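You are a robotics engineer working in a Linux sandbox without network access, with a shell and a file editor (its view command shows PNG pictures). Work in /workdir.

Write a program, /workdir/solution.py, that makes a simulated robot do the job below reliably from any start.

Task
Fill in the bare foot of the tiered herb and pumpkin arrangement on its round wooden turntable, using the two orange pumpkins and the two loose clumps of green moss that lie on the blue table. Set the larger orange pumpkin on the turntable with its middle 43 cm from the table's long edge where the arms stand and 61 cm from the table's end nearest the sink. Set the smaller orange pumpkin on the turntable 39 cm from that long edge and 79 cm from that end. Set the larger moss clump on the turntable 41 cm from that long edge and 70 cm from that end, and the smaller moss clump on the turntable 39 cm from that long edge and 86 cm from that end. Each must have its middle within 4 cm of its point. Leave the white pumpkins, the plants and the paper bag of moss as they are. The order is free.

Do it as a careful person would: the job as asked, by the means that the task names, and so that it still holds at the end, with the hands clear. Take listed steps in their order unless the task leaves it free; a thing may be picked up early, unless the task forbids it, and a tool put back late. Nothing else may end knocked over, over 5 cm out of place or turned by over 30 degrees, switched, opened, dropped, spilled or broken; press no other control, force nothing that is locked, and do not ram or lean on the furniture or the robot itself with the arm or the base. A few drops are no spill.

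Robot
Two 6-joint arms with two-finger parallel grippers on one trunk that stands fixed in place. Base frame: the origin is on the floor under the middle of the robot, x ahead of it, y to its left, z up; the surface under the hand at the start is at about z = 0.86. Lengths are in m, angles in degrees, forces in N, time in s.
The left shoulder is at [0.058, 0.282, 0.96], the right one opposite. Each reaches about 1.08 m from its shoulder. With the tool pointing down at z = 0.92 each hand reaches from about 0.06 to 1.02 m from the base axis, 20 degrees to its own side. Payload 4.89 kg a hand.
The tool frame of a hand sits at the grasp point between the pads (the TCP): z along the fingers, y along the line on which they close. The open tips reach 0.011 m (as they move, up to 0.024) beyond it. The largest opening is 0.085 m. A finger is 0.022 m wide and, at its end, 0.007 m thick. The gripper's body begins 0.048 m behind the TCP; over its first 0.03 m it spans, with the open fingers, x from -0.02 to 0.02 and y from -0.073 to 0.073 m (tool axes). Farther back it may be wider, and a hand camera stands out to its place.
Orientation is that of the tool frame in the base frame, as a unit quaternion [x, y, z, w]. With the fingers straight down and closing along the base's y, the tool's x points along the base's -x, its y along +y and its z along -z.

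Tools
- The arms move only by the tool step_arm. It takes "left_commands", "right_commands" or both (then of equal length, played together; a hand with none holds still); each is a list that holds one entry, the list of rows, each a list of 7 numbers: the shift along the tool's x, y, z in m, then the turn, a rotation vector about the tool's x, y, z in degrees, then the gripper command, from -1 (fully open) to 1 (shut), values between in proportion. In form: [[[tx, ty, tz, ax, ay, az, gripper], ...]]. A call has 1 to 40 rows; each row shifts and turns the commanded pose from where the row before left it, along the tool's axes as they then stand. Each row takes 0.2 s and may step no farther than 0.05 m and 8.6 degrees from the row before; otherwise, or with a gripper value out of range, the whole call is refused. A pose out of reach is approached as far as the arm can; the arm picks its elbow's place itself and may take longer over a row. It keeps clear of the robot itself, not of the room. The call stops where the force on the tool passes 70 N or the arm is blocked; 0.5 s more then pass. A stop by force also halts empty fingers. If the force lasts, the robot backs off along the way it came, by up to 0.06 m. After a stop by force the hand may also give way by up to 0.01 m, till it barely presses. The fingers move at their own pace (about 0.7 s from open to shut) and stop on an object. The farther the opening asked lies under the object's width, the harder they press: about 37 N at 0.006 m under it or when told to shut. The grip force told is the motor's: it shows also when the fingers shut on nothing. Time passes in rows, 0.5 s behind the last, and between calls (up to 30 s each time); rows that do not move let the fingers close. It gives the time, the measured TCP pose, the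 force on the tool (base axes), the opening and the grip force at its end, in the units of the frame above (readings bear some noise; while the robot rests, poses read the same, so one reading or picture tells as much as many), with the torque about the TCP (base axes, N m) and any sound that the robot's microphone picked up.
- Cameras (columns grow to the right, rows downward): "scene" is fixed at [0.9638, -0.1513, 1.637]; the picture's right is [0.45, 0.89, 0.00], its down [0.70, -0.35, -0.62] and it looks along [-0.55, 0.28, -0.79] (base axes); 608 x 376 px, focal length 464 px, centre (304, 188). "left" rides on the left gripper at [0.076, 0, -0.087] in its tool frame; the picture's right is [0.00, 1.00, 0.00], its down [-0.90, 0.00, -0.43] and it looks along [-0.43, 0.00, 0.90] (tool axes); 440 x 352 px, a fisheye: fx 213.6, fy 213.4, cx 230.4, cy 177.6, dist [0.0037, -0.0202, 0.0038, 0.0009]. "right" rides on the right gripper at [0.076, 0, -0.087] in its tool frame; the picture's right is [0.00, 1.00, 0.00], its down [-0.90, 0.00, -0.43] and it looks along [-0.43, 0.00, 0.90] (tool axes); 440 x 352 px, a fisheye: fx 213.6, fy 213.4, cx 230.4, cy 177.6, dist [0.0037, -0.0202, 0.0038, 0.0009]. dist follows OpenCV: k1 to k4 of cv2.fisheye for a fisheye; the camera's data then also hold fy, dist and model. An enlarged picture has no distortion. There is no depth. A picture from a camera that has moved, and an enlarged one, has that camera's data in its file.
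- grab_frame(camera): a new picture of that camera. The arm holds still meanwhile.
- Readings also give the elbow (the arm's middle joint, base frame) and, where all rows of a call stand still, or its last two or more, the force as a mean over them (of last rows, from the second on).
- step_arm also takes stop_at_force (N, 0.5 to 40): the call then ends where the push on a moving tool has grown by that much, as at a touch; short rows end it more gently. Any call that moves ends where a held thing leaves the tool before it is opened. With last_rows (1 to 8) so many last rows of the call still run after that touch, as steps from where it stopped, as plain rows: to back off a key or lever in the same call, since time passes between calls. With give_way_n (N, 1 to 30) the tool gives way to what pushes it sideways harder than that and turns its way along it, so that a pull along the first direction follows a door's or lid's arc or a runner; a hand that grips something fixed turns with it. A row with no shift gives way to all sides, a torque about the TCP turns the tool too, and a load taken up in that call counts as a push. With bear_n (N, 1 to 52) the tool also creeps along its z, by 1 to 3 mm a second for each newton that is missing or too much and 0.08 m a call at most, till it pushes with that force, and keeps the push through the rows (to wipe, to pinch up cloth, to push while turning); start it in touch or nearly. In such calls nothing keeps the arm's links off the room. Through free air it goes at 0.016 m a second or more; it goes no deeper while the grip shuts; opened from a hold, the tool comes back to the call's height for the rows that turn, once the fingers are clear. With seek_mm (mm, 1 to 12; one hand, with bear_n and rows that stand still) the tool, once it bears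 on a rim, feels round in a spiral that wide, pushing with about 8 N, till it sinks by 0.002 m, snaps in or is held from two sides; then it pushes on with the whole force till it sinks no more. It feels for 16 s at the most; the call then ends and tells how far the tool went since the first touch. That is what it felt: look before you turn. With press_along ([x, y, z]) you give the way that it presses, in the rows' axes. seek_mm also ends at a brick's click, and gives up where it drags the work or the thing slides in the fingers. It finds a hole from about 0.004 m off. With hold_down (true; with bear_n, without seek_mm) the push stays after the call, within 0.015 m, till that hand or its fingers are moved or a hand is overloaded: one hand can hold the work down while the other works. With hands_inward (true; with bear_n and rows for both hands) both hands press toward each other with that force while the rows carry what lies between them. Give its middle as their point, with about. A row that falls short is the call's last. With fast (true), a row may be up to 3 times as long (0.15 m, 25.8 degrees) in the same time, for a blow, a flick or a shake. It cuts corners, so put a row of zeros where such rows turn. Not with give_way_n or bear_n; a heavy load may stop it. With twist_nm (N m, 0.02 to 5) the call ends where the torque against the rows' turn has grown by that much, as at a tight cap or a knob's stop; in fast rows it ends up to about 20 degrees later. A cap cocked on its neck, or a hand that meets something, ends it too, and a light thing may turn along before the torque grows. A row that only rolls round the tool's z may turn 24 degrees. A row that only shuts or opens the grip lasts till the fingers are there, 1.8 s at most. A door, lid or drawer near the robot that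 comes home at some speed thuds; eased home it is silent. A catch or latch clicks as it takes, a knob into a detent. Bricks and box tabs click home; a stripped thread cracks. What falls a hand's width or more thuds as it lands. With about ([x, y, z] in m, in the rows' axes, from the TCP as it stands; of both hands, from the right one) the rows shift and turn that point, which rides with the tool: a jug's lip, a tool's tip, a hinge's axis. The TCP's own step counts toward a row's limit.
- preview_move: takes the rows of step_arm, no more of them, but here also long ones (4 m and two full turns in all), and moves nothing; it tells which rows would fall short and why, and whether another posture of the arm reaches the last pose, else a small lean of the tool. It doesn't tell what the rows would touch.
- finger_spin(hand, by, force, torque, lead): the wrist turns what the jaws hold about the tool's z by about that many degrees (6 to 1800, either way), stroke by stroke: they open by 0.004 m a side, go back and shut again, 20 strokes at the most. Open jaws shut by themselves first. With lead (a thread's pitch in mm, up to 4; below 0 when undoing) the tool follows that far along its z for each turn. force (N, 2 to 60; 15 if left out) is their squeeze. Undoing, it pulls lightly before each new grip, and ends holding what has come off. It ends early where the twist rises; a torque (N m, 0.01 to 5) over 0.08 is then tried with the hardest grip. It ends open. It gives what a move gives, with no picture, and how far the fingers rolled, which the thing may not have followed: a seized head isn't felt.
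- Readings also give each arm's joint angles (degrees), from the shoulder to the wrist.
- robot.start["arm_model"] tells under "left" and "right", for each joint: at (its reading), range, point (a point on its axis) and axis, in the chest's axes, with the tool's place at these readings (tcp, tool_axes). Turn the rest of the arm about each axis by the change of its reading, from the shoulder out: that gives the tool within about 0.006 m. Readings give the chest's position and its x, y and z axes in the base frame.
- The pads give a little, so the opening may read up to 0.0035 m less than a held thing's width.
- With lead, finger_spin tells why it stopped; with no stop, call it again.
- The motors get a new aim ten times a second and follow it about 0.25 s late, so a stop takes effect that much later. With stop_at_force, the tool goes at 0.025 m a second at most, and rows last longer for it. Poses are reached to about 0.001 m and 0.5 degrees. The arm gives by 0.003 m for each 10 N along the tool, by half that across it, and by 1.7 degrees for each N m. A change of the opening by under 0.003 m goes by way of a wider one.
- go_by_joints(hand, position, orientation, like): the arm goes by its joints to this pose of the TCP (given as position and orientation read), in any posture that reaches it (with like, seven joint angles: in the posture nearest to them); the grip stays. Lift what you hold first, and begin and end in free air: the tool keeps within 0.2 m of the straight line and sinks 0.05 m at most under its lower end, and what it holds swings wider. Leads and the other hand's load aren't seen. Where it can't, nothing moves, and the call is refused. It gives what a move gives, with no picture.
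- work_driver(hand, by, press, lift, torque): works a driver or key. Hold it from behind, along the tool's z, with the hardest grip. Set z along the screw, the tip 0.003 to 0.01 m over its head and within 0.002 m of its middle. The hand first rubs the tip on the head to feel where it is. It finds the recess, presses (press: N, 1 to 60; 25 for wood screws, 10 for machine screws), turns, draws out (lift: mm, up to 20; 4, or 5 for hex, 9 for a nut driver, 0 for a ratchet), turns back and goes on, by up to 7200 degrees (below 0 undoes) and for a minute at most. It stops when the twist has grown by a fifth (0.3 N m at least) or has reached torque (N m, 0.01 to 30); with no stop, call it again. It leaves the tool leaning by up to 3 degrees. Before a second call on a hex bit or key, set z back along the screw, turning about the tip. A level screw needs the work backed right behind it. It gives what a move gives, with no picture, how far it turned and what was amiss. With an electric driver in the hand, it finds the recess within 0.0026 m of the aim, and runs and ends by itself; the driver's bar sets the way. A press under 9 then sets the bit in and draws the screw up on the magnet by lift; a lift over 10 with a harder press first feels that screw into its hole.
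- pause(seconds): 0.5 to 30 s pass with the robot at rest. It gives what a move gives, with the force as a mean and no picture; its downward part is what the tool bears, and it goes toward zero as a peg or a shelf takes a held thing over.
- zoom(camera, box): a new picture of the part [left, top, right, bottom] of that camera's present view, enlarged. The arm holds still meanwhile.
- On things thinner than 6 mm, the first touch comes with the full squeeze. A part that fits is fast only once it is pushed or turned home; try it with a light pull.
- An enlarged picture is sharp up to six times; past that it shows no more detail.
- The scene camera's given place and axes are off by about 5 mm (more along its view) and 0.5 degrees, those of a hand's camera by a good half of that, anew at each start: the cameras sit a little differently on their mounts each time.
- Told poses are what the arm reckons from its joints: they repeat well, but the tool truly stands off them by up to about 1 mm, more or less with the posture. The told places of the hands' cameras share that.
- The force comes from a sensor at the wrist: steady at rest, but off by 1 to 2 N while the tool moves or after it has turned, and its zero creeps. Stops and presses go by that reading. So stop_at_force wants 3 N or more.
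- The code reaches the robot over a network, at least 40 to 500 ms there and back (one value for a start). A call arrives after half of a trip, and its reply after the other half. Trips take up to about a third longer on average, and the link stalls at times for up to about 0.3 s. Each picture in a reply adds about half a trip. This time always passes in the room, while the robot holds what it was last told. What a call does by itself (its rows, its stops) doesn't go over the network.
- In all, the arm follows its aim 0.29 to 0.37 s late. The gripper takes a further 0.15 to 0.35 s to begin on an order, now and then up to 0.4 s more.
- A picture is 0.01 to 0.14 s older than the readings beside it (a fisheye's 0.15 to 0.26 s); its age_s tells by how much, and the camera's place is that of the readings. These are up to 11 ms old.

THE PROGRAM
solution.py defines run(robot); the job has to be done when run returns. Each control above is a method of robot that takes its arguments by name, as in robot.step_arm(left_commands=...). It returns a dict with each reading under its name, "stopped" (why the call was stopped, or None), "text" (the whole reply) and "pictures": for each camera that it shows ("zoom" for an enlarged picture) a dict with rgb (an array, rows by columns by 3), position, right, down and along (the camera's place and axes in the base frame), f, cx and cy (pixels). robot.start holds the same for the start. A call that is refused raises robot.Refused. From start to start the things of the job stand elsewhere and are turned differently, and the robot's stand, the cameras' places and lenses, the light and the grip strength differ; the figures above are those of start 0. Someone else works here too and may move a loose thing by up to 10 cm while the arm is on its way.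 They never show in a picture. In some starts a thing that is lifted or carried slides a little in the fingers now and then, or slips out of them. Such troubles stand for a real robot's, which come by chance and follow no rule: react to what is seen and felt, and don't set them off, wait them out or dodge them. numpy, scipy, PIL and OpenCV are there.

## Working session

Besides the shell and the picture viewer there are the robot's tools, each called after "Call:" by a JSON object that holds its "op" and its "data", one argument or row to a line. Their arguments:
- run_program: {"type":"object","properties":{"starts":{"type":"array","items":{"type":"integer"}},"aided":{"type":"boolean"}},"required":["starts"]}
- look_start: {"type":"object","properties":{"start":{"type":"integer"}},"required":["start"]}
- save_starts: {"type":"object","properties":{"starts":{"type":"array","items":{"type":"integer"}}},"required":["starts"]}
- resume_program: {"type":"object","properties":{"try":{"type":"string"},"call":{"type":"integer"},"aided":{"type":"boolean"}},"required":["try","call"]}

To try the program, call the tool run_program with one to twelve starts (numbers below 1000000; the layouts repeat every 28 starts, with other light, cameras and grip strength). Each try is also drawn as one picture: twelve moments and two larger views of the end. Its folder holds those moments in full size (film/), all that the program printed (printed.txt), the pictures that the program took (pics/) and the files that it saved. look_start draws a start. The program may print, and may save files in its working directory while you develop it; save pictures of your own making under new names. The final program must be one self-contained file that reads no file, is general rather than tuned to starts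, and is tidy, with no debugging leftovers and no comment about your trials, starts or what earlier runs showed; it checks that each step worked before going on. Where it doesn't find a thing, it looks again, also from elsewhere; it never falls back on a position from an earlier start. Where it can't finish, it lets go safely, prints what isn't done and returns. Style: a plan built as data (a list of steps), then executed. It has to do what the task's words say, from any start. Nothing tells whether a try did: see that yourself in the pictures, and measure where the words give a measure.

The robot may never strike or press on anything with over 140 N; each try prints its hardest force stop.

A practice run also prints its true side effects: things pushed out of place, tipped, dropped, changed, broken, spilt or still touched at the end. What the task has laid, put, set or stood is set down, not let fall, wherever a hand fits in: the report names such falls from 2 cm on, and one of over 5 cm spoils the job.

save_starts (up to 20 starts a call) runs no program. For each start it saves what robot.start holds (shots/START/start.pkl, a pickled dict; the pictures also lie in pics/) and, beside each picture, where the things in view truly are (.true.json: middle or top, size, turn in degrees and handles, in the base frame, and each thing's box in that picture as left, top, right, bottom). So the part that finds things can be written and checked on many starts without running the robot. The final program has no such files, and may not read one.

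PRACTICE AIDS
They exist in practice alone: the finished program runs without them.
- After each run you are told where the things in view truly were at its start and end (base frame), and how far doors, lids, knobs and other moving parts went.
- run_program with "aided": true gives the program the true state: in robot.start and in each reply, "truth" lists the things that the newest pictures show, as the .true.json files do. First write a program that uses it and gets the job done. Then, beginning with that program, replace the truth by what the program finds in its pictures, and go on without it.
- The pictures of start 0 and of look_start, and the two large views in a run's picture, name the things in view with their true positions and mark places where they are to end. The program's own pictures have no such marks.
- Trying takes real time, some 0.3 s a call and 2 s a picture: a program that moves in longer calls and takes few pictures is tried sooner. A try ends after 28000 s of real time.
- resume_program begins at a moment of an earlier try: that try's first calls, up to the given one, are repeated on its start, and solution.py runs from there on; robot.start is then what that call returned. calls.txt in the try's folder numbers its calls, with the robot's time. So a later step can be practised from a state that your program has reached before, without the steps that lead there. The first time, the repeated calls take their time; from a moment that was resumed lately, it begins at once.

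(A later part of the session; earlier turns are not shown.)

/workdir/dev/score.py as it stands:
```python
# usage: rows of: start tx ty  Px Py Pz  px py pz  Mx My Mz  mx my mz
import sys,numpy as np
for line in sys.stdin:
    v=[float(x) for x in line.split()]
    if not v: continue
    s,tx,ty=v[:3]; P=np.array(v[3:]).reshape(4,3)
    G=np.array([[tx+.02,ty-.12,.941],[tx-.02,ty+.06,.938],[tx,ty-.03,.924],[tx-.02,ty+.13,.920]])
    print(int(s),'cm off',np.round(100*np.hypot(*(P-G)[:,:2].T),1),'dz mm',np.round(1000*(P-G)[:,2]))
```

Call:
{"op": "run_program", "data": {
  "starts": [201,202,203,204,205,206]
}}

```text
start 201: the program ran to its end; ended at 165 s after 108 calls; force stops 0; side effects: none; picture: runs/023_start201/film.png
truly, at the start (base frame, m): mini pumpkin middle [0.403, 0.07, 0.891], turned -95.0 degrees; turntable front top [0.675, 0.17, 0.91], turned -90.0 degrees; mini pumpkin middle [0.308, 0.281, 0.888], turned -12.0 degrees; moss clump middle [0.569, -0.16, 0.874]; moss clump middle [0.479, 0.45, 0.87]; nursery pot middle [0.733, 0.517, 0.906], turned -178.0 degrees; sage sprig middle [0.836, 0.364, 1.16], turned to -0.1 degrees (shut 0.0, open 80.0); oregano sprig middle [0.879, 0.425, 1.093], turned to -0.1 degrees (shut 0.0, open 80.0); oregano sprig middle [0.855, 0.436, 1.022], turned to -0.0 degrees (shut 0.0, open 80.0); oregano sprig middle [0.884, 0.472, 1.057], turned to -0.1 degrees (shut 0.0, open 80.0); oregano sprig middle [0.859, 0.421, 1.036], turned to 0.0 degrees (shut 0.0, open 80.0); oregano sprig middle [0.894, 0.502, 1.067], turned to -0.1 degrees (shut 0.0, open 80.0); oregano sprig middle [0.86, 0.407, 1.052], turned to 0.0 degrees (shut 0.0, open 80.0); ball of twine middle [0.63, 0.72,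 0.895], turned -90.0 degrees; oregano sprig middle [0.849, 0.459, 0.992], turned to -0.1 degrees (shut 0.0, open 80.0); sage sprig middle [0.85, 0.351, 1.212], turned to -0.1 degrees (shut 0.0, open 80.0)
truly, at the end (base frame, m): mini pumpkin middle [0.701, 0.052, 0.941], turned -95.0 degrees; turntable front top [0.675, 0.171, 0.91], turned -90.0 degrees; mini pumpkin middle [0.662, 0.231, 0.938], turned -12.0 degrees; moss clump middle [0.677, 0.142, 0.924]; moss clump middle [0.661, 0.302, 0.92]; mini pumpkin middle [0.611, -0.46, 0.893], turned -166.0 degrees; ball of twine middle [0.63, 0.72, 0.895], turned -90.0 degrees
truly, parts that move: sage sprig turns from 0 (shut) to 80 (open) degrees: -0.1 at the start, -0.1 to -0.1 on the way, -0.1 at the end; oregano sprig turns from 0 (shut) to 80 (open) degrees: -0.1 at the start, -0.1 to 0 on the way, 0 at the end; oregano sprig turns from 0 (shut) to 80 (open) degrees: -0 at the start, -0 to -0 on the way, -0 at the end; oregano sprig turns from 0 (shut) to 80 (open) degrees: -0.1 at the start, -0.1 to -0.1 on the way, -0.1 at the end; oregano sprig turns from 0 (shut) to 80 (open) degrees: 0 at the start, 0 to 0 on the way, 0 at the end; oregano sprig turns from 0 (shut) to 80 (open) degrees: -0.1 at the start, -0.1 to -0.1 on the way, -0.1 at the end; oregano sprig turns from 0 (shut) to 80 (open) degrees: -0.1 at the start, -0.1 to -0 on the way, -0 at the end; sage sprig turns from 0 (shut) to 80 (open) degrees: -0.1 at the start, -0.1 to -0.1 on the way, -0.1 at the end
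Done: the larger moss clump is 0.2 cm from its point.
Done: the smaller moss clump is 0.3 cm from its point.
Done: the larger orange pumpkin is 0.1 cm from its point.
Done: the smaller orange pumpkin is 0.4 cm from its point.

start 202: the program ran to its end; ended at 184 s after 125 calls; force stops 0; side effects: none; picture: runs/023_start202/film.png
truly, at the start (base frame, m): mini pumpkin middle [0.46, -0.014, 0.891], turned -2.0 degrees; turntable front top [0.625, 0.12, 0.91], turned -90.0 degrees; mini pumpkin middle [0.288, 0.166, 0.888], turned 87.0 degrees; moss clump middle [0.519, -0.21, 0.874]; moss clump middle [0.429, 0.4, 0.87]; wire vine sprig middle [0.763, 0.261, 1.029], turned to 0.0 degrees (shut 0.0, open 80.0); sage sprig middle [0.786, 0.314, 1.16], turned to -0.1 degrees (shut 0.0, open 80.0); wire vine sprig middle [0.726, 0.247, 0.962], turned to 0.0 degrees (shut 0.0, open 80.0); wire vine sprig middle [0.772, 0.264, 1.032], turned to 0.0 degrees (shut 0.0, open 80.0); wire vine sprig middle [0.777, 0.259, 1.028], turned to -0.0 degrees (shut 0.0, open 80.0); wire vine sprig middle [0.774, 0.272, 1.01], turned to 0.0 degrees (shut 0.0, open 80.0); wire vine sprig middle [0.8, 0.287, 1.086], turned to 0.0 degrees (shut 0.0, open 80.0); wire vine sprig middle [0.775, 0.291, 0.995], turned to 0.0 degrees (shut 0.0, open 80.0); wire vine sprig middle [0.799, 0.246, 1.124], turned to 0.0 degrees (shut 0.0, open 80.0); wire vine sprig middle [0.772, 0.25, 0.998], turned to 0.0 degrees (shut 0.0, open 80.0); wire vine sprig middle [0.741, 0.163, 1.017], turned to 0.0 degrees (shut 0.0, open 80.0)
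truly, at the end (base frame, m): mini pumpkin middle [0.647, 0.0, 0.941], turned -1.0 degrees; turntable front top [0.625, 0.12, 0.91], turned -90.0 degrees; mini pumpkin middle [0.614, 0.181, 0.938], turned 90.0 degrees; moss clump middle [0.629, 0.089, 0.924]; moss clump middle [0.613, 0.249, 0.92]; mini pumpkin middle [0.561, -0.51, 0.893], turned -166.0 degrees; ball of twine middle [0.58, 0.67, 0.895], turned -90.0 degrees; oregano cutting middle [0.571, 0.82, 0.868], turned -90.0 degrees
truly, parts that move: wire vine sprig turns from 0 (shut) to 80 (open) degrees: 0 at the start, 0 to 0 on the way, 0 at the end; sage sprig turns from 0 (shut) to 80 (open) degrees: -0.1 at the start, -0.1 to 0 on the way, -0.1 at the end; wire vine sprig turns from 0 (shut) to 80 (open) degrees: 0 at the start, 0 to 0 on the way, 0 at the end; wire vine sprig turns from 0 (shut) to 80 (open) degrees: 0 at the start, 0 to 0 on the way, 0 at the end; wire vine sprig turns from 0 (shut) to 80 (open) degrees: -0 at the start, -0 to -0 on the way, 0 at the end; wire vine sprig turns from 0 (shut) to 80 (open) degrees: 0 at the start, 0 to 0 on the way, 0 at the end; wire vine sprig turns from 0 (shut) to 80 (open) degrees: 0 at the start, 0 to 0 on the way, 0 at the end; wire vine sprig turns from 0 (shut) to 80 (open) degrees: 0 at the start, 0 to 0 on the way, 0 at the end
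The smaller orange pumpkin: it has moved.
Done: the larger moss clump is 0.4 cm from its point.
Done: the smaller moss clump is 0.7 cm from its point.
Done: the larger orange pumpkin is 0.4 cm from its point.
Done: the smaller orange pumpkin is 0.5 cm from its point.

start 203: the program ran to its end; ended at 144 s after 107 calls; force stops 0; side effects: none; picture: runs/023_start203/film.png
truly, at the start (base frame, m): mini pumpkin middle [0.508, 0.051, 0.891], turned -90.0 degrees; turntable front top [0.625, 0.22, 0.91], turned -90.0 degrees; mini pumpkin middle [0.434, 0.324, 0.888], turned -38.0 degrees; moss clump middle [0.519, -0.11, 0.874]; moss clump middle [0.429, 0.5, 0.87]; sage sprig middle [0.786, 0.414, 1.16], turned to -0.1 degrees (shut 0.0, open 80.0); sage sprig middle [0.8, 0.401, 1.212], turned to -0.1 degrees (shut 0.0, open 80.0); wire vine sprig middle [0.763, 0.361, 1.029], turned to 0.0 degrees (shut 0.0, open 80.0); marjoram sprig middle [0.809, 0.39, 1.174], turned to -0.0 degrees (shut 0.0, open 80.0); wire vine sprig middle [0.799, 0.346, 1.124], turned to 0.0 degrees (shut 0.0, open 80.0); wire vine sprig middle [0.772, 0.364, 1.032], turned to 0.0 degrees (shut 0.0, open 80.0); wire vine sprig middle [0.8, 0.387, 1.086], turned to 0.0 degrees (shut 0.0, open 80.0); wire vine sprig middle [0.726, 0.347, 0.962], turned to 0.0 degrees (shut 0.0, open 80.0); wire vine sprig middle [0.805, 0.335, 1.13], turned to -0.0 degrees (shut 0.0, open 80.0); wire vine sprig middle [0.741, 0.263, 1.017], turned to 0.0 degrees (shut 0.0, open 80.0); wire vine sprig middle [0.777, 0.359, 1.028], turned to -0.0 degrees (shut 0.0, open 80.0)
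truly, at the end (base frame, m): mini pumpkin middle [0.655, 0.107, 0.941], turned -91.0 degrees; turntable front top [0.625, 0.221, 0.91], turned -90.0 degrees; mini pumpkin middle [0.615, 0.288, 0.938], turned -39.0 degrees; moss clump middle [0.623, 0.196, 0.924]; moss clump middle [0.613, 0.356, 0.92]; ball of twine middle [0.58, 0.77, 0.895], turned -90.0 degrees; mini pumpkin middle [0.561, -0.41, 0.893], turned -166.0 degrees; nursery pot middle [0.683, 0.567, 0.906], turned -178.0 degrees
truly, parts that move: sage sprig turns from 0 (shut) to 80 (open) degrees: -0.1 at the start, -0.1 to -0.1 on the way, -0.1 at the end; sage sprig turns from 0 (shut) to 80 (open) degrees: -0.1 at the start, -0.1 to -0.1 on the way, -0.1 at the end; wire vine sprig turns from 0 (shut) to 80 (open) degrees: 0 at the start, 0 to 0 on the way, 0 at the end; marjoram sprig turns from 0 (shut) to 80 (open) degrees: -0 at the start, -0 to -0 on the way, 0 at the end; wire vine sprig turns from 0 (shut) to 80 (open) degrees: 0 at the start, 0 to 0 on the way, 0 at the end; wire vine sprig turns from 0 (shut) to 80 (open) degrees: 0 at the start, 0 to 0 on the way, 0 at the end; wire vine sprig turns from 0 (shut) to 80 (open) degrees: 0 at the start, 0 to 0 on the way, 0 at the end; wire vine sprig turns from 0 (shut) to 80 (open) degrees: 0 at the start, 0 to 0 on the way, 0 at the end
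Done: the larger moss clump is 1.1 cm from its point.
Done: the smaller moss clump is 0.5 cm from its point.
Done: the larger orange pumpkin is 0.3 cm from its point.
Done: the smaller orange pumpkin is 0.4 cm from its point.

start 204: the program ran to its end; ended at 165 s after 108 calls; force stops 0; side effects: none; picture: runs/023_start204/film.png
truly, at the start (base frame, m): mini pumpkin middle [0.34, 0.001, 0.891], turned -90.0 degrees; turntable front top [0.675, 0.17, 0.91], turned -90.0 degrees; mini pumpkin middle [0.31, 0.251, 0.888], turned -90.0 degrees; moss clump middle [0.569, -0.16, 0.874]; moss clump middle [0.479, 0.45, 0.87]; sage sprig middle [0.836, 0.364, 1.16], turned to -0.1 degrees (shut 0.0, open 80.0); nursery pot middle [0.733, 0.517, 0.906], turned -178.0 degrees; wire vine sprig middle [0.813, 0.311, 1.029], turned to 0.0 degrees (shut 0.0, open 80.0); wire vine sprig middle [0.776, 0.297, 0.962], turned to 0.0 degrees (shut 0.0, open 80.0); wire vine sprig middle [0.822, 0.314, 1.032], turned to 0.0 degrees (shut 0.0, open 80.0); sage sprig middle [0.85, 0.351, 1.212], turned to -0.1 degrees (shut 0.0, open 80.0); wire vine sprig middle [0.824, 0.322, 1.01], turned to 0.0 degrees (shut 0.0, open 80.0); wire vine sprig middle [0.827, 0.309, 1.028], turned to -0.0 degrees (shut 0.0, open 80.0); wire vine sprig middle [0.825, 0.341, 0.995], turned to 0.0 degrees (shut 0.0, open 80.0); marjoram sprig middle [0.859, 0.339, 1.174], turned to -0.0 degrees (shut 0.0, open 80.0); oregano sprig middle [0.86, 0.407, 1.052], turned to 0.0 degrees (shut 0.0, open 80.0)
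truly, at the end (base frame, m): mini pumpkin middle [0.696, 0.051, 0.941], turned -89.0 degrees; turntable front top [0.675, 0.17, 0.91], turned -90.0 degrees; mini pumpkin middle [0.659, 0.23, 0.938], turned -91.0 degrees; moss clump middle [0.681, 0.141, 0.924]; moss clump middle [0.657, 0.3, 0.92]; mini pumpkin middle [0.611, -0.46, 0.893], turned -166.0 degrees; ball of twine middle [0.63, 0.72, 0.895], turned -90.0 degrees
truly, parts that move: sage sprig turns from 0 (shut) to 80 (open) degrees: -0.1 at the start, -0.1 to -0.1 on the way, -0.1 at the end; wire vine sprig turns from 0 (shut) to 80 (open) degrees: 0 at the start, 0 to 0 on the way, 0 at the end; wire vine sprig turns from 0 (shut) to 80 (open) degrees: 0 at the start, 0 to 0 on the way, 0 at the end; wire vine sprig turns from 0 (shut) to 80 (open) degrees: 0 at the start, 0 to 0 on the way, 0 at the end; sage sprig turns from 0 (shut) to 80 (open) degrees: -0.1 at the start, -0.1 to -0.1 on the way, -0.1 at the end; wire vine sprig turns from 0 (shut) to 80 (open) degrees: 0 at the start, 0 to 0 on the way, 0 at the end; wire vine sprig turns from 0 (shut) to 80 (open) degrees: -0 at the start, -0 to -0 on the way, 0 at the end; marjoram sprig turns from 0 (shut) to 80 (open) degrees: -0 at the start, -0 to -0 on the way, 0 at the end
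Done: the larger moss clump is 0.6 cm from its point.
Done: the smaller moss clump is 0.5 cm from its point.
Done: the larger orange pumpkin is 0.2 cm from its point.
Done: the smaller orange pumpkin is 0.3 cm from its point.

start 205: the program ran to its end; ended at 336 s after 208 calls; force stops 0; side effects: none; picture: runs/023_start205/film.png
truly, at the start (base frame, m): mini pumpkin middle [0.481, 0.001, 0.891], turned -90.0 degrees; turntable front top [0.625, 0.17, 0.91], turned -90.0 degrees; mini pumpkin middle [0.461, 0.223, 0.888], turned -107.0 degrees; moss clump middle [0.519, -0.16, 0.874]; moss clump middle [0.429, 0.45, 0.87]; sage sprig middle [0.786, 0.364, 1.16], turned to -0.1 degrees (shut 0.0, open 80.0); sage sprig middle [0.8, 0.351, 1.212], turned to -0.1 degrees (shut 0.0, open 80.0); marjoram sprig middle [0.809, 0.339, 1.174], turned to -0.0 degrees (shut 0.0, open 80.0); wire vine sprig middle [0.763, 0.311, 1.029], turned to 0.0 degrees (shut 0.0, open 80.0); wire vine sprig middle [0.8, 0.336, 1.086], turned to 0.0 degrees (shut 0.0, open 80.0); oregano sprig middle [0.81, 0.407, 1.052], turned to 0.0 degrees (shut 0.0, open 80.0); wire vine sprig middle [0.772, 0.314, 1.032], turned to 0.0 degrees (shut 0.0, open 80.0); oregano sprig middle [0.809, 0.421, 1.036], turned to 0.0 degrees (shut 0.0, open 80.0); wire vine sprig middle [0.799, 0.296, 1.124], turned to 0.0 degrees (shut 0.0, open 80.0); oregano sprig middle [0.829, 0.425, 1.093], turned to -0.1 degrees (shut 0.0, open 80.0); oregano sprig middle [0.805, 0.436, 1.022], turned to -0.0 degrees (shut 0.0, open 80.0)
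truly, at the end (base frame, m): mini pumpkin middle [0.651, 0.05, 0.941], turned -178.0 degrees; turntable front top [0.625, 0.17, 0.91], turned -90.0 degrees; mini pumpkin middle [0.615, 0.23, 0.938], turned -101.0 degrees; moss clump middle [0.632, 0.139, 0.924]; moss clump middle [0.615, 0.299, 0.92]; ball of twine middle [0.58, 0.72, 0.895], turned -90.0 degrees; mini pumpkin middle [0.561, -0.46, 0.893], turned -166.0 degrees; nursery pot middle [0.683, 0.517, 0.906], turned -178.0 degrees; oregano cutting middle [0.571, 0.869, 0.868], turned -90.0 degrees
truly, parts that move: sage sprig turns from 0 (shut) to 80 (open) degrees: -0.1 at the start, -0.1 to -0.1 on the way, -0.1 at the end; sage sprig turns from 0 (shut) to 80 (open) degrees: -0.1 at the start, -0.1 to -0.1 on the way, -0.1 at the end; marjoram sprig turns from 0 (shut) to 80 (open) degrees: -0 at the start, -0 to -0 on the way, 0 at the end; wire vine sprig turns from 0 (shut) to 80 (open) degrees: 0 at the start, 0 to 0 on the way, 0 at the end; wire vine sprig turns from 0 (shut) to 80 (open) degrees: 0 at the start, 0 to 0 on the way, 0 at the end; oregano sprig turns from 0 (shut) to 80 (open) degrees: 0 at the start, -0.1 to 0 on the way, 0 at the end; wire vine sprig turns from 0 (shut) to 80 (open) degrees: 0 at the start, 0 to 0 on the way, 0 at the end; oregano sprig turns from 0 (shut) to 80 (open) degrees: 0 at the start, 0 to 0 on the way, 0 at the end
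The larger orange pumpkin: it has moved.
The larger orange pumpkin: it slipped out of the fingers.
The larger orange pumpkin: it slipped out of the fingers.
The smaller orange pumpkin: it slipped out of the fingers.
Done: the larger moss clump is 0.1 cm from its point.
Done: the smaller moss clump is 0.7 cm from its point.
Done: the larger orange pumpkin is 0.5 cm from its point.
Done: the smaller orange pumpkin is 0.4 cm from its point.

start 206: the program ran to its end; ended at 168 s after 110 calls; force stops 0; side effects: none; picture: runs/023_start206/film.png
truly, at the start (base frame, m): mini pumpkin middle [0.312, -0.11, 0.891], turned 85.0 degrees; turntable front top [0.625, 0.17, 0.91], turned -90.0 degrees; mini pumpkin middle [0.28, 0.258, 0.888], turned 41.0 degrees; moss clump middle [0.519, -0.16, 0.874]; moss clump middle [0.429, 0.45, 0.87]; sage sprig middle [0.786, 0.364, 1.16], turned to -0.1 degrees (shut 0.0, open 80.0); sage sprig middle [0.8, 0.351, 1.212], turned to -0.1 degrees (shut 0.0, open 80.0); marjoram sprig middle [0.809, 0.339, 1.174], turned to -0.0 degrees (shut 0.0, open 80.0); wire vine sprig middle [0.8, 0.336, 1.086], turned to 0.0 degrees (shut 0.0, open 80.0); wire vine sprig middle [0.763, 0.311, 1.029], turned to 0.0 degrees (shut 0.0, open 80.0); oregano sprig middle [0.81, 0.407, 1.052], turned to 0.0 degrees (shut 0.0, open 80.0); wire vine sprig middle [0.772, 0.314, 1.032], turned to 0.0 degrees (shut 0.0, open 80.0); wire vine sprig middle [0.799, 0.296, 1.124], turned to 0.0 degrees (shut 0.0, open 80.0); oregano sprig middle [0.829, 0.425, 1.093], turned to -0.1 degrees (shut 0.0, open 80.0); oregano sprig middle [0.809, 0.421, 1.036], turned to 0.0 degrees (shut 0.0, open 80.0); oregano sprig middle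 [0.805, 0.436, 1.022], turned to -0.0 degrees (shut 0.0, open 80.0)
truly, at the end (base frame, m): mini pumpkin middle [0.649, 0.051, 0.941], turned 86.0 degrees; turntable front top [0.625, 0.17, 0.91], turned -90.0 degrees; mini pumpkin middle [0.611, 0.232, 0.938], turned 50.0 degrees; moss clump middle [0.631, 0.14, 0.924]; moss clump middle [0.612, 0.302, 0.92]; ball of twine middle [0.58, 0.72, 0.895], turned -90.0 degrees; mini pumpkin middle [0.561, -0.46, 0.893], turned -166.0 degrees; nursery pot middle [0.683, 0.517, 0.906], turned -178.0 degrees; oregano cutting middle [0.571, 0.869, 0.868], turned -90.0 degrees
truly, parts that move: sage sprig turns from 0 (shut) to 80 (open) degrees: -0.1 at the start, -0.1 to -0.1 on the way, -0.1 at the end; sage sprig turns from 0 (shut) to 80 (open) degrees: -0.1 at the start, -0.1 to -0.1 on the way, -0.1 at the end; marjoram sprig turns from 0 (shut) to 80 (open) degrees: -0 at the start, -0 to -0 on the way, 0 at the end; wire vine sprig turns from 0 (shut) to 80 (open) degrees: 0 at the start, 0 to 0 on the way, 0 at the end; wire vine sprig turns from 0 (shut) to 80 (open) degrees: 0 at the start, 0 to 0 on the way, 0 at the end; oregano sprig turns from 0 (shut) to 80 (open) degrees: 0 at the start, -0.1 to 0 on the way, 0 at the end; wire vine sprig turns from 0 (shut) to 80 (open) degrees: 0 at the start, 0 to 0 on the way, 0 at the end; wire vine sprig turns from 0 (shut) to 80 (open) degrees: 0 at the start, 0 to 0 on the way, 0 at the end
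Done: the larger moss clump is 0.4 cm from its point.
Done: the smaller moss clump is 0.3 cm from its point.
Done: the larger orange pumpkin is 0.5 cm from its point.
Done: the smaller orange pumpkin is 0.2 cm from its point.
```

```bash
cd /workdir && python3 dev/score.py <<'E'
201 .675 .171 .701 .052 .941 .662 .231 .938 .677 .142 .924 .661 .302 .92
202 .625 .12 .647 0.0 .941 .614 .181 .938 .629 .089 .924 .613 .249 .92
203 .625 .221 .655 .107 .941 .615 .288 .938 .623 .196 .924 .613 .356 .92
204 .675 .17 .696 .051 .941 .659 .23 .938 .681 .141 .924 .657 .3 .92
205 .625 .17 .651 .05 .941 .615 .23 .938 .632 .139 .924 .615 .299 .92
206 .625 .17 .649 .051 .941 .611 .232 .938 .631 .14 .924 .612 .302 .92
E
```

```text
201 cm off [0.6 0.7 0.2 0.6] dz mm [0. 0. 0. 0.]
202 cm off [0.2 0.9 0.4 0.8] dz mm [0. 0. 0. 0.]
203 cm off [1.2 1.2 0.5 0.9] dz mm [0. 0. 0. 0.]
204 cm off [0.1 0.4 0.6 0.2] dz mm [0. 0. 0. 0.]
205 cm off [0.6 1.  0.7 1. ] dz mm [0. 0. 0. 0.]
206 cm off [0.4 0.6 0.6 0.7] dz mm [0. 0. 0. 0.]
```

View /workdir/runs/023_start205/film.png

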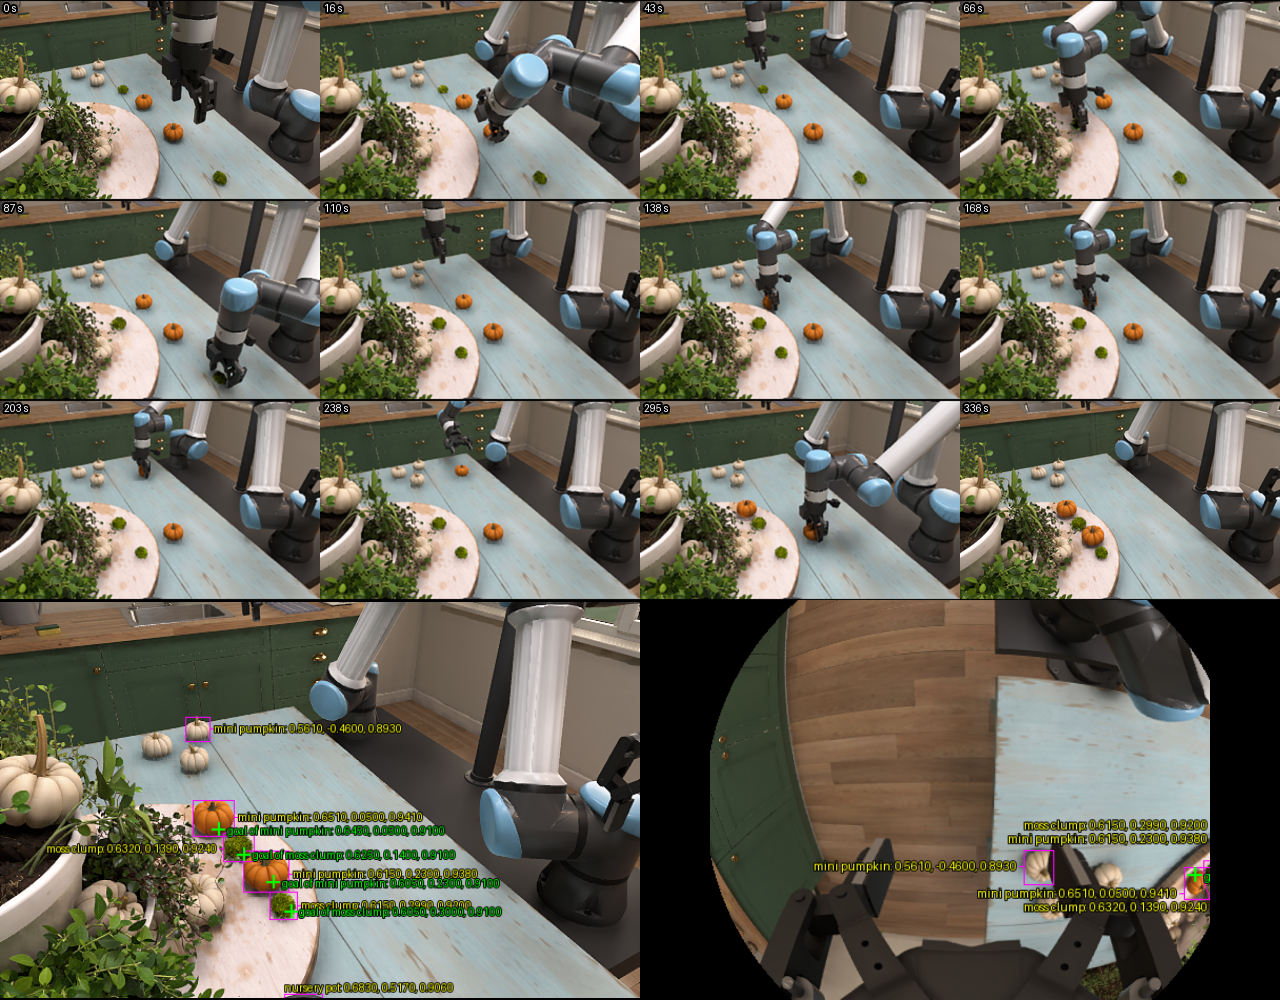

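Call:
{"op": "run_program", "data": {
  "starts": [207,208,209,210,211,212,213,214]
}}

```text
start 207: the program ran to its end; ended at 172 s after 120 calls; force stops 0; side effects: none; picture: runs/024_start207/film.png
truly, at the start (base frame, m): mini pumpkin middle [0.477, -0.01, 0.891], turned -94.0 degrees; turntable front top [0.675, 0.22, 0.91], turned -90.0 degrees; mini pumpkin middle [0.352, 0.293, 0.888], turned 31.0 degrees; moss clump middle [0.569, -0.11, 0.874]; moss clump middle [0.479, 0.5, 0.87]; nursery pot middle [0.733, 0.567, 0.906], turned -178.0 degrees; wire vine sprig middle [0.813, 0.361, 1.029], turned to 0.0 degrees (shut 0.0, open 80.0); wire vine sprig middle [0.776, 0.347, 0.962], turned to 0.0 degrees (shut 0.0, open 80.0); wire vine sprig middle [0.822, 0.364, 1.032], turned to 0.0 degrees (shut 0.0, open 80.0); wire vine sprig middle [0.824, 0.372, 1.01], turned to 0.0 degrees (shut 0.0, open 80.0); wire vine sprig middle [0.825, 0.391, 0.995], turned to 0.0 degrees (shut 0.0, open 80.0); wire vine sprig middle [0.827, 0.359, 1.028], turned to -0.0 degrees (shut 0.0, open 80.0); oregano sprig middle [0.858, 0.472, 1.036], turned to 0.0 degrees (shut 0.0, open 80.0); oregano sprig middle [0.855, 0.486, 1.022], turned to -0.0 degrees (shut 0.0, open 80.0); oregano sprig middle [0.849, 0.509, 0.992], turned to -0.1 degrees (shut 0.0, open 80.0); oregano sprig middle [0.879, 0.476, 1.093], turned to -0.1 degrees (shut 0.0, open 80.0)
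truly, at the end (base frame, m): mini pumpkin middle [0.696, 0.102, 0.941], turned -95.0 degrees; turntable front top [0.675, 0.22, 0.91], turned -90.0 degrees; mini pumpkin middle [0.661, 0.28, 0.938], turned 31.0 degrees; moss clump middle [0.674, 0.19, 0.924]; moss clump middle [0.659, 0.349, 0.92]; ball of twine middle [0.63, 0.77, 0.895], turned -90.0 degrees; mini pumpkin middle [0.611, -0.41, 0.893], turned -166.0 degrees
truly, parts that move: wire vine sprig turns from 0 (shut) to 80 (open) degrees: 0 at the start, 0 to 0 on the way, 0 at the end; wire vine sprig turns from 0 (shut) to 80 (open) degrees: 0 at the start, 0 to 0 on the way, 0 at the end; wire vine sprig turns from 0 (shut) to 80 (open) degrees: 0 at the start, 0 to 0 on the way, 0 at the end; wire vine sprig turns from 0 (shut) to 80 (open) degrees: 0 at the start, 0 to 0 on the way, 0 at the end; wire vine sprig turns from 0 (shut) to 80 (open) degrees: -0 at the start, -0 to -0 on the way, 0 at the end; oregano sprig turns from 0 (shut) to 80 (open) degrees: 0 at the start, 0 to 0 on the way, 0 at the end; oregano sprig turns from 0 (shut) to 80 (open) degrees: -0 at the start, -0 to -0 on the way, 0 at the end; oregano sprig turns from 0 (shut) to 80 (open) degrees: -0.1 at the start, -0.1 to -0 on the way, -0 at the end
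The larger orange pumpkin: it has moved.
Done: the larger moss clump is 0.4 cm from its point.
Done: the smaller moss clump is 0.2 cm from its point.
Done: the larger orange pumpkin is 0.3 cm from its point.
Done: the smaller orange pumpkin is 0.2 cm from its point.

start 208: the program ran to its end; ended at 169 s after 113 calls; force stops 0; side effects: none; picture: runs/024_start208/film.png
truly, at the start (base frame, m): mini pumpkin middle [0.411, -0.016, 0.891], turned -87.0 degrees; turntable front top [0.675, 0.17, 0.91], turned -90.0 degrees; mini pumpkin middle [0.379, 0.263, 0.888], turned -159.0 degrees; moss clump middle [0.569, -0.16, 0.874]; moss clump middle [0.479, 0.45, 0.87]; nursery pot middle [0.733, 0.517, 0.906], turned -178.0 degrees; mini pumpkin middle [0.66, -0.29, 0.893], turned -27.0 degrees; sage sprig middle [0.836, 0.364, 1.16], turned to -0.1 degrees (shut 0.0, open 80.0); wire vine sprig middle [0.813, 0.311, 1.029], turned to 0.0 degrees (shut 0.0, open 80.0); wire vine sprig middle [0.776, 0.297, 0.962], turned to 0.0 degrees (shut 0.0, open 80.0); wire vine sprig middle [0.822, 0.314, 1.032], turned to 0.0 degrees (shut 0.0, open 80.0); wire vine sprig middle [0.825, 0.341, 0.995], turned to 0.0 degrees (shut 0.0, open 80.0); wire vine sprig middle [0.824, 0.322, 1.01], turned to 0.0 degrees (shut 0.0, open 80.0); oregano sprig middle [0.86, 0.408, 1.052], turned to 0.0 degrees (shut 0.0, open 80.0); oregano sprig middle [0.855, 0.436, 1.022], turned to -0.0 degrees (shut 0.0, open 80.0); wire vine sprig middle [0.85, 0.337, 1.086], turned to 0.0 degrees (shut 0.0, open 80.0)
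truly, at the end (base frame, m): mini pumpkin middle [0.694, 0.043, 0.941], turned -87.0 degrees; turntable front top [0.675, 0.17, 0.91], turned -90.0 degrees; mini pumpkin middle [0.663, 0.224, 0.938], turned -159.0 degrees; moss clump middle [0.675, 0.132, 0.924]; moss clump middle [0.66, 0.293, 0.92]; mini pumpkin middle [0.611, -0.46, 0.893], turned -166.0 degrees; ball of twine middle [0.63, 0.72, 0.895], turned -90.0 degrees
truly, parts that move: sage sprig turns from 0 (shut) to 80 (open) degrees: -0.1 at the start, -0.1 to -0.1 on the way, -0.1 at the end; wire vine sprig turns from 0 (shut) to 80 (open) degrees: 0 at the start, 0 to 0 on the way, 0 at the end; wire vine sprig turns from 0 (shut) to 80 (open) degrees: 0 at the start, 0 to 0 on the way, 0 at the end; wire vine sprig turns from 0 (shut) to 80 (open) degrees: 0 at the start, 0 to 0 on the way, 0 at the end; wire vine sprig turns from 0 (shut) to 80 (open) degrees: 0 at the start, 0 to 0 on the way, 0 at the end; oregano sprig turns from 0 (shut) to 80 (open) degrees: 0 at the start, 0 to 0 on the way, 0 at the end; oregano sprig turns from 0 (shut) to 80 (open) degrees: -0 at the start, -0 to -0 on the way, 0 at the end; wire vine sprig turns from 0 (shut) to 80 (open) degrees: 0 at the start, 0 to 0 on the way, 0 at the end
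Done: the larger moss clump is 0.6 cm from its point.
Done: the smaller moss clump is 0.1 cm from its point.
Done: the larger orange pumpkin is 0.9 cm from its point.
Done: the smaller orange pumpkin is 0.1 cm from its point.

start 209: the program ran to its end; ended at 172 s after 121 calls; force stops 0; side effects: none; picture: runs/024_start209/film.png
truly, at the start (base frame, m): mini pumpkin middle [0.518, -0.006, 0.891], turned -92.0 degrees; turntable front top [0.675, 0.17, 0.91], turned -90.0 degrees; mini pumpkin middle [0.337, 0.238, 0.888], turned -11.0 degrees; moss clump middle [0.569, -0.16, 0.874]; moss clump middle [0.479, 0.45, 0.87]; sage sprig middle [0.836, 0.364, 1.16], turned to -0.1 degrees (shut 0.0, open 80.0); mini pumpkin middle [0.66, -0.29, 0.893], turned -27.0 degrees; wire vine sprig middle [0.813, 0.311, 1.029], turned to 0.0 degrees (shut 0.0, open 80.0); wire vine sprig middle [0.791, 0.213, 1.017], turned to 0.0 degrees (shut 0.0, open 80.0); wire vine sprig middle [0.776, 0.297, 0.962], turned to 0.0 degrees (shut 0.0, open 80.0); sage sprig middle [0.85, 0.351, 1.212], turned to -0.1 degrees (shut 0.0, open 80.0); wire vine sprig middle [0.822, 0.314, 1.032], turned to 0.0 degrees (shut 0.0, open 80.0); wire vine sprig middle [0.849, 0.296, 1.124], turned to 0.0 degrees (shut 0.0, open 80.0); wire vine sprig middle [0.823, 0.219, 1.062], turned to 0.0 degrees (shut 0.0, open 80.0); marjoram sprig middle [0.859, 0.34, 1.174], turned to -0.0 degrees (shut 0.0, open 80.0); wire vine sprig middle [0.827, 0.309, 1.028], turned to -0.0 degrees (shut 0.0, open 80.0)
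truly, at the end (base frame, m): mini pumpkin middle [0.703, 0.052, 0.941], turned -93.0 degrees; turntable front top [0.675, 0.171, 0.91], turned -90.0 degrees; mini pumpkin middle [0.661, 0.232, 0.938], turned -10.0 degrees; moss clump middle [0.684, 0.143, 0.924]; moss clump middle [0.659, 0.302, 0.92]; ball of twine middle [0.63, 0.72, 0.895], turned -90.0 degrees; mini pumpkin middle [0.611, -0.46, 0.893], turned -166.0 degrees
truly, parts that move: sage sprig turns from 0 (shut) to 80 (open) degrees: -0.1 at the start, -0.1 to -0.1 on the way, -0.1 at the end; wire vine sprig turns from 0 (shut) to 80 (open) degrees: 0 at the start, 0 to 0 on the way, 0 at the end; wire vine sprig turns from 0 (shut) to 80 (open) degrees: 0 at the start, 0 to 0 on the way, 0 at the end; wire vine sprig turns from 0 (shut) to 80 (open) degrees: 0 at the start, 0 to 0 on the way, 0 at the end; sage sprig turns from 0 (shut) to 80 (open) degrees: -0.1 at the start, -0.1 to -0.1 on the way, -0.1 at the end; wire vine sprig turns from 0 (shut) to 80 (open) degrees: 0 at the start, 0 to 0 on the way, 0 at the end; wire vine sprig turns from 0 (shut) to 80 (open) degrees: 0 at the start, 0 to 0 on the way, 0 at the end; wire vine sprig turns from 0 (shut) to 80 (open) degrees: 0 at the start, 0 to 0 on the way, 0 at the end
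The smaller orange pumpkin: it has moved.
Done: the larger moss clump is 0.6 cm from its point.
Done: the smaller moss clump is 0.1 cm from its point.
Done: the larger orange pumpkin is 0.5 cm from its point.
Done: the smaller orange pumpkin is 0.2 cm from its point.

start 210: the program ran to its end; ended at 186 s after 124 calls; force stops 0; side effects: none; picture: runs/024_start210/film.png
truly, at the start (base frame, m): mini pumpkin middle [0.503, 0.001, 0.891], turned -90.0 degrees; turntable front top [0.725, 0.17, 0.91], turned -90.0 degrees; mini pumpkin middle [0.487, 0.225, 0.888], turned 170.0 degrees; moss clump middle [0.619, -0.16, 0.874]; moss clump middle [0.529, 0.45, 0.87]; wire vine sprig middle [0.841, 0.213, 1.017], turned to 0.0 degrees (shut 0.0, open 80.0); sage sprig middle [0.886, 0.364, 1.16], turned to -0.1 degrees (shut 0.0, open 80.0); wire vine sprig middle [0.863, 0.311, 1.029], turned to 0.0 degrees (shut 0.0, open 80.0); wire vine sprig middle [0.826, 0.297, 0.962], turned to 0.0 degrees (shut 0.0, open 80.0); wire vine sprig middle [0.873, 0.219, 1.062], turned to 0.0 degrees (shut 0.0, open 80.0); sage sprig middle [0.9, 0.351, 1.212], turned to -0.1 degrees (shut 0.0, open 80.0); wire vine sprig middle [0.899, 0.296, 1.124], turned to 0.0 degrees (shut 0.0, open 80.0); wire vine sprig middle [0.872, 0.314, 1.032], turned to 0.0 degrees (shut 0.0, open 80.0); wire vine sprig middle [0.87, 0.213, 1.042], turned to 0.0 degrees (shut 0.0, open 80.0); wire vine sprig middle [0.905, 0.285, 1.13], turned to -0.0 degrees (shut 0.0, open 80.0); marjoram sprig middle [0.909, 0.339, 1.174], turned to -0.0 degrees (shut 0.0, open 80.0)
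truly, at the end (base frame, m): mini pumpkin middle [0.748, 0.051, 0.941], turned -93.0 degrees; turntable front top [0.725, 0.17, 0.91], turned -90.0 degrees; mini pumpkin middle [0.71, 0.231, 0.938], turned 170.0 degrees; moss clump middle [0.729, 0.14, 0.924]; moss clump middle [0.709, 0.3, 0.92]; mini pumpkin middle [0.661, -0.46, 0.893], turned -166.0 degrees; ball of twine middle [0.68, 0.72, 0.895], turned -90.0 degrees
truly, parts that move: wire vine sprig turns from 0 (shut) to 80 (open) degrees: 0 at the start, 0 to 0 on the way, 0 at the end; sage sprig turns from 0 (shut) to 80 (open) degrees: -0.1 at the start, -0.1 to -0.1 on the way, -0.1 at the end; wire vine sprig turns from 0 (shut) to 80 (open) degrees: 0 at the start, 0 to 0 on the way, 0 at the end; wire vine sprig turns from 0 (shut) to 80 (open) degrees: 0 at the start, 0 to 0 on the way, 0 at the end; wire vine sprig turns from 0 (shut) to 80 (open) degrees: 0 at the start, 0 to 0 on the way, 0 at the end; sage sprig turns from 0 (shut) to 80 (open) degrees: -0.1 at the start, -0.1 to -0.1 on the way, -0.1 at the end; wire vine sprig turns from 0 (shut) to 80 (open) degrees: 0 at the start, 0 to 0 on the way, 0 at the end; wire vine sprig turns from 0 (shut) to 80 (open) degrees: 0 at the start, 0 to 0 on the way, 0 at the end
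The larger orange pumpkin: it has moved.
Done: the larger moss clump is 0.3 cm from its point.
Done: the smaller moss clump is 0.3 cm from its point.
Done: the larger orange pumpkin is 0.1 cm from its point.
Done: the smaller orange pumpkin is 0.1 cm from its point.

start 211: the program ran to its end; ended at 189 s after 111 calls; force stops 0; side effects: none; picture: runs/024_start211/film.png
truly, at the start (base frame, m): mini pumpkin middle [0.416, -0.054, 0.891], turned -1.0 degrees; turntable front top [0.675, 0.12, 0.91], turned -90.0 degrees; mini pumpkin middle [0.349, 0.192, 0.888], turned -129.0 degrees; moss clump middle [0.569, -0.21, 0.874]; moss clump middle [0.479, 0.4, 0.87]; wire vine sprig middle [0.813, 0.261, 1.029], turned to 0.0 degrees (shut 0.0, open 80.0); wire vine sprig middle [0.822, 0.264, 1.032], turned to 0.0 degrees (shut 0.0, open 80.0); wire vine sprig middle [0.85, 0.287, 1.086], turned to 0.0 degrees (shut 0.0, open 80.0); wire vine sprig middle [0.776, 0.247, 0.962], turned to 0.0 degrees (shut 0.0, open 80.0); wire vine sprig middle [0.827, 0.259, 1.028], turned to -0.0 degrees (shut 0.0, open 80.0); wire vine sprig middle [0.824, 0.272, 1.01], turned to 0.0 degrees (shut 0.0, open 80.0); wire vine sprig middle [0.849, 0.246, 1.124], turned to 0.0 degrees (shut 0.0, open 80.0); wire vine sprig middle [0.825, 0.291, 0.995], turned to 0.0 degrees (shut 0.0, open 80.0); oregano sprig middle [0.86, 0.358, 1.052], turned to 0.0 degrees (shut 0.0, open 80.0); oregano sprig middle [0.858, 0.372, 1.036], turned to 0.0 degrees (shut 0.0, open 80.0); nursery pot middle [0.733, 0.467, 0.906], turned -178.0 degrees
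truly, at the end (base frame, m): mini pumpkin middle [0.699, 0.004, 0.941], turned -1.0 degrees; turntable front top [0.675, 0.12, 0.91], turned -90.0 degrees; mini pumpkin middle [0.66, 0.182, 0.938], turned -130.0 degrees; moss clump middle [0.678, 0.093, 0.924]; moss clump middle [0.656, 0.253, 0.92]; mini pumpkin middle [0.611, -0.51, 0.893], turned -166.0 degrees; ball of twine middle [0.63, 0.67, 0.895], turned -90.0 degrees
truly, parts that move: wire vine sprig turns from 0 (shut) to 80 (open) degrees: 0 at the start, 0 to 0 on the way, 0 at the end; wire vine sprig turns from 0 (shut) to 80 (open) degrees: 0 at the start, 0 to 0 on the way, 0 at the end; wire vine sprig turns from 0 (shut) to 80 (open) degrees: 0 at the start, 0 to 0 on the way, 0 at the end; wire vine sprig turns from 0 (shut) to 80 (open) degrees: 0 at the start, 0 to 0 on the way, 0 at the end; wire vine sprig turns from 0 (shut) to 80 (open) degrees: -0 at the start, -0 to -0 on the way, 0 at the end; wire vine sprig turns from 0 (shut) to 80 (open) degrees: 0 at the start, 0 to 0 on the way, 0 at the end; wire vine sprig turns from 0 (shut) to 80 (open) degrees: 0 at the start, 0 to 0 on the way, 0 at the end; oregano sprig turns from 0 (shut) to 80 (open) degrees: 0 at the start, 0 to 0 on the way, 0 at the end
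Done: the larger moss clump is 0.3 cm from its point.
Done: the smaller moss clump is 0.2 cm from its point.
Done: the larger orange pumpkin is 0.4 cm from its point.
Done: the smaller orange pumpkin is 0.2 cm from its point.

start 212: the program ran to its end; ended at 156 s after 110 calls; force stops 0; side effects: none; picture: runs/024_start212/film.png
truly, at the start (base frame, m): mini pumpkin middle [0.537, 0.001, 0.891], turned -90.0 degrees; turntable front top [0.625, 0.17, 0.91], turned -90.0 degrees; mini pumpkin middle [0.449, 0.231, 0.888], turned -48.0 degrees; moss clump middle [0.519, -0.16, 0.874]; moss clump middle [0.429, 0.45, 0.87]; sage sprig middle [0.786, 0.364, 1.16], turned to -0.1 degrees (shut 0.0, open 80.0); sage sprig middle [0.8, 0.351, 1.212], turned to -0.1 degrees (shut 0.0, open 80.0); marjoram sprig middle [0.809, 0.34, 1.174], turned to -0.0 degrees (shut 0.0, open 80.0); wire vine sprig middle [0.763, 0.311, 1.029], turned to 0.0 degrees (shut 0.0, open 80.0); wire vine sprig middle [0.8, 0.337, 1.086], turned to 0.0 degrees (shut 0.0, open 80.0); wire vine sprig middle [0.799, 0.296, 1.124], turned to 0.0 degrees (shut 0.0, open 80.0); wire vine sprig middle [0.772, 0.314, 1.032], turned to 0.0 degrees (shut 0.0, open 80.0); wire vine sprig middle [0.805, 0.285, 1.13], turned to -0.0 degrees (shut 0.0, open 80.0); wire vine sprig middle [0.777, 0.309, 1.028], turned to -0.0 degrees (shut 0.0, open 80.0); wire vine sprig middle [0.808, 0.321, 1.083], turned to 0.0 degrees (shut 0.0, open 80.0); wire vine sprig middle [0.805, 0.289, 1.107], turned to -0.0 degrees (shut 0.0, open 80.0)
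truly, at the end (base frame, m): mini pumpkin middle [0.646, 0.042, 0.941], turned -91.0 degrees; turntable front top [0.625, 0.17, 0.91], turned -90.0 degrees; mini pumpkin middle [0.611, 0.225, 0.938], turned -47.0 degrees; moss clump middle [0.626, 0.13, 0.924]; moss clump middle [0.611, 0.292, 0.92]; ball of twine middle [0.58, 0.72, 0.895], turned -90.0 degrees; mini pumpkin middle [0.561, -0.46, 0.893], turned -166.0 degrees; nursery pot middle [0.683, 0.517, 0.906], turned -178.0 degrees; oregano cutting middle [0.571, 0.87, 0.868], turned -90.0 degrees
truly, parts that move: sage sprig turns from 0 (shut) to 80 (open) degrees: -0.1 at the start, -0.1 to -0.1 on the way, -0.1 at the end; sage sprig turns from 0 (shut) to 80 (open) degrees: -0.1 at the start, -0.1 to -0.1 on the way, -0.1 at the end; marjoram sprig turns from 0 (shut) to 80 (open) degrees: -0 at the start, -0 to -0 on the way, -0 at the end; wire vine sprig turns from 0 (shut) to 80 (open) degrees: 0 at the start, 0 to 0 on the way, 0 at the end; wire vine sprig turns from 0 (shut) to 80 (open) degrees: 0 at the start, 0 to 0 on the way, 0 at the end; wire vine sprig turns from 0 (shut) to 80 (open) degrees: 0 at the start, 0 to 0 on the way, 0 at the end; wire vine sprig turns from 0 (shut) to 80 (open) degrees: 0 at the start, 0 to 0 on the way, 0 at the end; wire vine sprig turns from 0 (shut) to 80 (open) degrees: -0 at the start, -0 to -0 on the way, -0 at the end
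Done: the larger moss clump is 0.6 cm from its point.
Done: the smaller moss clump is 0.6 cm from its point.
Done: the larger orange pumpkin is 0.5 cm from its point.
Done: the smaller orange pumpkin is 0.2 cm from its point.

start 213: the program ran to its end; ended at 189 s after 119 calls; force stops 0; side effects: none; picture: runs/024_start213/film.png
truly, at the start (base frame, m): mini pumpkin middle [0.41, 0.035, 0.891], turned -90.0 degrees; turntable front top [0.675, 0.17, 0.91], turned -90.0 degrees; mini pumpkin middle [0.345, 0.218, 0.888], turned -32.0 degrees; moss clump middle [0.569, -0.16, 0.874]; moss clump middle [0.479, 0.45, 0.87]; sage sprig middle [0.836, 0.364, 1.16], turned to -0.1 degrees (shut 0.0, open 80.0); sage sprig middle [0.85, 0.351, 1.212], turned to -0.1 degrees (shut 0.0, open 80.0); marjoram sprig middle [0.859, 0.339, 1.174], turned to -0.0 degrees (shut 0.0, open 80.0); wire vine sprig middle [0.813, 0.311, 1.029], turned to 0.0 degrees (shut 0.0, open 80.0); wire vine sprig middle [0.849, 0.296, 1.124], turned to 0.0 degrees (shut 0.0, open 80.0); wire vine sprig middle [0.822, 0.314, 1.032], turned to 0.0 degrees (shut 0.0, open 80.0); wire vine sprig middle [0.85, 0.336, 1.086], turned to 0.0 degrees (shut 0.0, open 80.0); wire vine sprig middle [0.776, 0.297, 0.962], turned to 0.0 degrees (shut 0.0, open 80.0); wire vine sprig middle [0.827, 0.309, 1.028], turned to -0.0 degrees (shut 0.0, open 80.0); wire vine sprig middle [0.855, 0.285, 1.13], turned to -0.0 degrees (shut 0.0, open 80.0); wire vine sprig middle [0.824, 0.322, 1.01], turned to 0.0 degrees (shut 0.0, open 80.0)
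truly, at the end (base frame, m): mini pumpkin middle [0.699, 0.045, 0.941], turned -88.0 degrees; turntable front top [0.675, 0.17, 0.91], turned -90.0 degrees; mini pumpkin middle [0.662, 0.227, 0.938], turned -32.0 degrees; moss clump middle [0.684, 0.135, 0.924]; moss clump middle [0.663, 0.295, 0.92]; mini pumpkin middle [0.611, -0.46, 0.893], turned -166.0 degrees; ball of twine middle [0.63, 0.72, 0.895], turned -90.0 degrees
truly, parts that move: sage sprig turns from 0 (shut) to 80 (open) degrees: -0.1 at the start, -0.1 to -0.1 on the way, -0.1 at the end; sage sprig turns from 0 (shut) to 80 (open) degrees: -0.1 at the start, -0.1 to -0.1 on the way, -0.1 at the end; marjoram sprig turns from 0 (shut) to 80 (open) degrees: -0 at the start, -0 to -0 on the way, 0 at the end; wire vine sprig turns from 0 (shut) to 80 (open) degrees: 0 at the start, 0 to 0 on the way, 0 at the end; wire vine sprig turns from 0 (shut) to 80 (open) degrees: 0 at the start, 0 to 0 on the way, 0 at the end; wire vine sprig turns from 0 (shut) to 80 (open) degrees: 0 at the start, 0 to 0 on the way, 0 at the end; wire vine sprig turns from 0 (shut) to 80 (open) degrees: 0 at the start, 0 to 0 on the way, 0 at the end; wire vine sprig turns from 0 (shut) to 80 (open) degrees: 0 at the start, 0 to 0 on the way, 0 at the end
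The larger orange pumpkin: it has moved.
Done: the larger moss clump is 0.6 cm from its point.
Done: the smaller moss clump is 0.6 cm from its point.
Done: the larger orange pumpkin is 0.1 cm from its point.
Done: the smaller orange pumpkin is 0.3 cm from its point.

start 214: the program ran to its end; ended at 179 s after 130 calls; force stops 0; side effects: none; picture: runs/024_start214/film.png
truly, at the start (base frame, m): mini pumpkin middle [0.397, -0.185, 0.891], turned 176.0 degrees; turntable front top [0.625, 0.12, 0.91], turned -90.0 degrees; mini pumpkin middle [0.26, 0.226, 0.888], turned -107.0 degrees; moss clump middle [0.519, -0.21, 0.874]; moss clump middle [0.429, 0.4, 0.87]; mini pumpkin middle [0.79, -0.033, 0.941], turned -90.0 degrees; sage sprig middle [0.786, 0.314, 1.16], turned to -0.1 degrees (shut 0.0, open 80.0); wire vine sprig middle [0.778, 0.115, 1.023], turned to 0.0 degrees (shut 0.0, open 80.0); mini pumpkin middle [0.61, -0.34, 0.893], turned -27.0 degrees; wire vine sprig middle [0.764, 0.132, 1.026], turned to 0.0 degrees (shut 0.0, open 80.0); marjoram cutting middle [0.792, 0.008, 0.913], turned -90.0 degrees; wire vine sprig middle [0.763, 0.261, 1.029], turned to 0.0 degrees (shut 0.0, open 80.0); sage sprig middle [0.8, 0.301, 1.212], turned to -0.1 degrees (shut 0.0, open 80.0); wire vine sprig middle [0.767, 0.136, 1.014], turned to 0.0 degrees (shut 0.0, open 80.0); wire vine sprig middle [0.772, 0.264, 1.032], turned to 0.0 degrees (shut 0.0, open 80.0); wire vine sprig middle [0.726, 0.247, 0.962], turned to 0.0 degrees (shut 0.0, open 80.0)
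truly, at the end (base frame, m): mini pumpkin middle [0.655, 0.006, 0.941], turned 177.0 degrees; turntable front top [0.625, 0.12, 0.91], turned -90.0 degrees; mini pumpkin middle [0.612, 0.186, 0.938], turned -102.0 degrees; moss clump middle [0.637, 0.096, 0.924]; moss clump middle [0.613, 0.255, 0.92]; ball of twine middle [0.58, 0.67, 0.895], turned -90.0 degrees; mini pumpkin middle [0.561, -0.51, 0.893], turned -166.0 degrees; oregano cutting middle [0.571, 0.82, 0.868], turned -90.0 degrees; nursery pot middle [0.683, 0.467, 0.906], turned -178.0 degrees
truly, parts that move: sage sprig turns from 0 (shut) to 80 (open) degrees: -0.1 at the start, -0.1 to -0.1 on the way, -0.1 at the end; wire vine sprig turns from 0 (shut) to 80 (open) degrees: 0 at the start, 0 to 0.1 on the way, 0.1 at the end; wire vine sprig turns from 0 (shut) to 80 (open) degrees: 0 at the start, 0 to 0 on the way, 0 at the end; wire vine sprig turns from 0 (shut) to 80 (open) degrees: 0 at the start, 0 to 0 on the way, 0 at the end; sage sprig turns from 0 (shut) to 80 (open) degrees: -0.1 at the start, -0.1 to -0.1 on the way, -0.1 at the end; wire vine sprig turns from 0 (shut) to 80 (open) degrees: 0 at the start, 0 to 0 on the way, 0 at the end; wire vine sprig turns from 0 (shut) to 80 (open) degrees: 0 at the start, 0 to 0 on the way, 0 at the end; wire vine sprig turns from 0 (shut) to 80 (open) degrees: 0 at the start, 0 to 0 on the way, 0 at the end
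The smaller orange pumpkin: it has moved.
Done: the larger moss clump is 0.7 cm from its point.
Done: the smaller moss clump is 0.8 cm from its point.
Done: the larger orange pumpkin is 0.4 cm from its point.
Done: the smaller orange pumpkin is 0.4 cm from its point.
```

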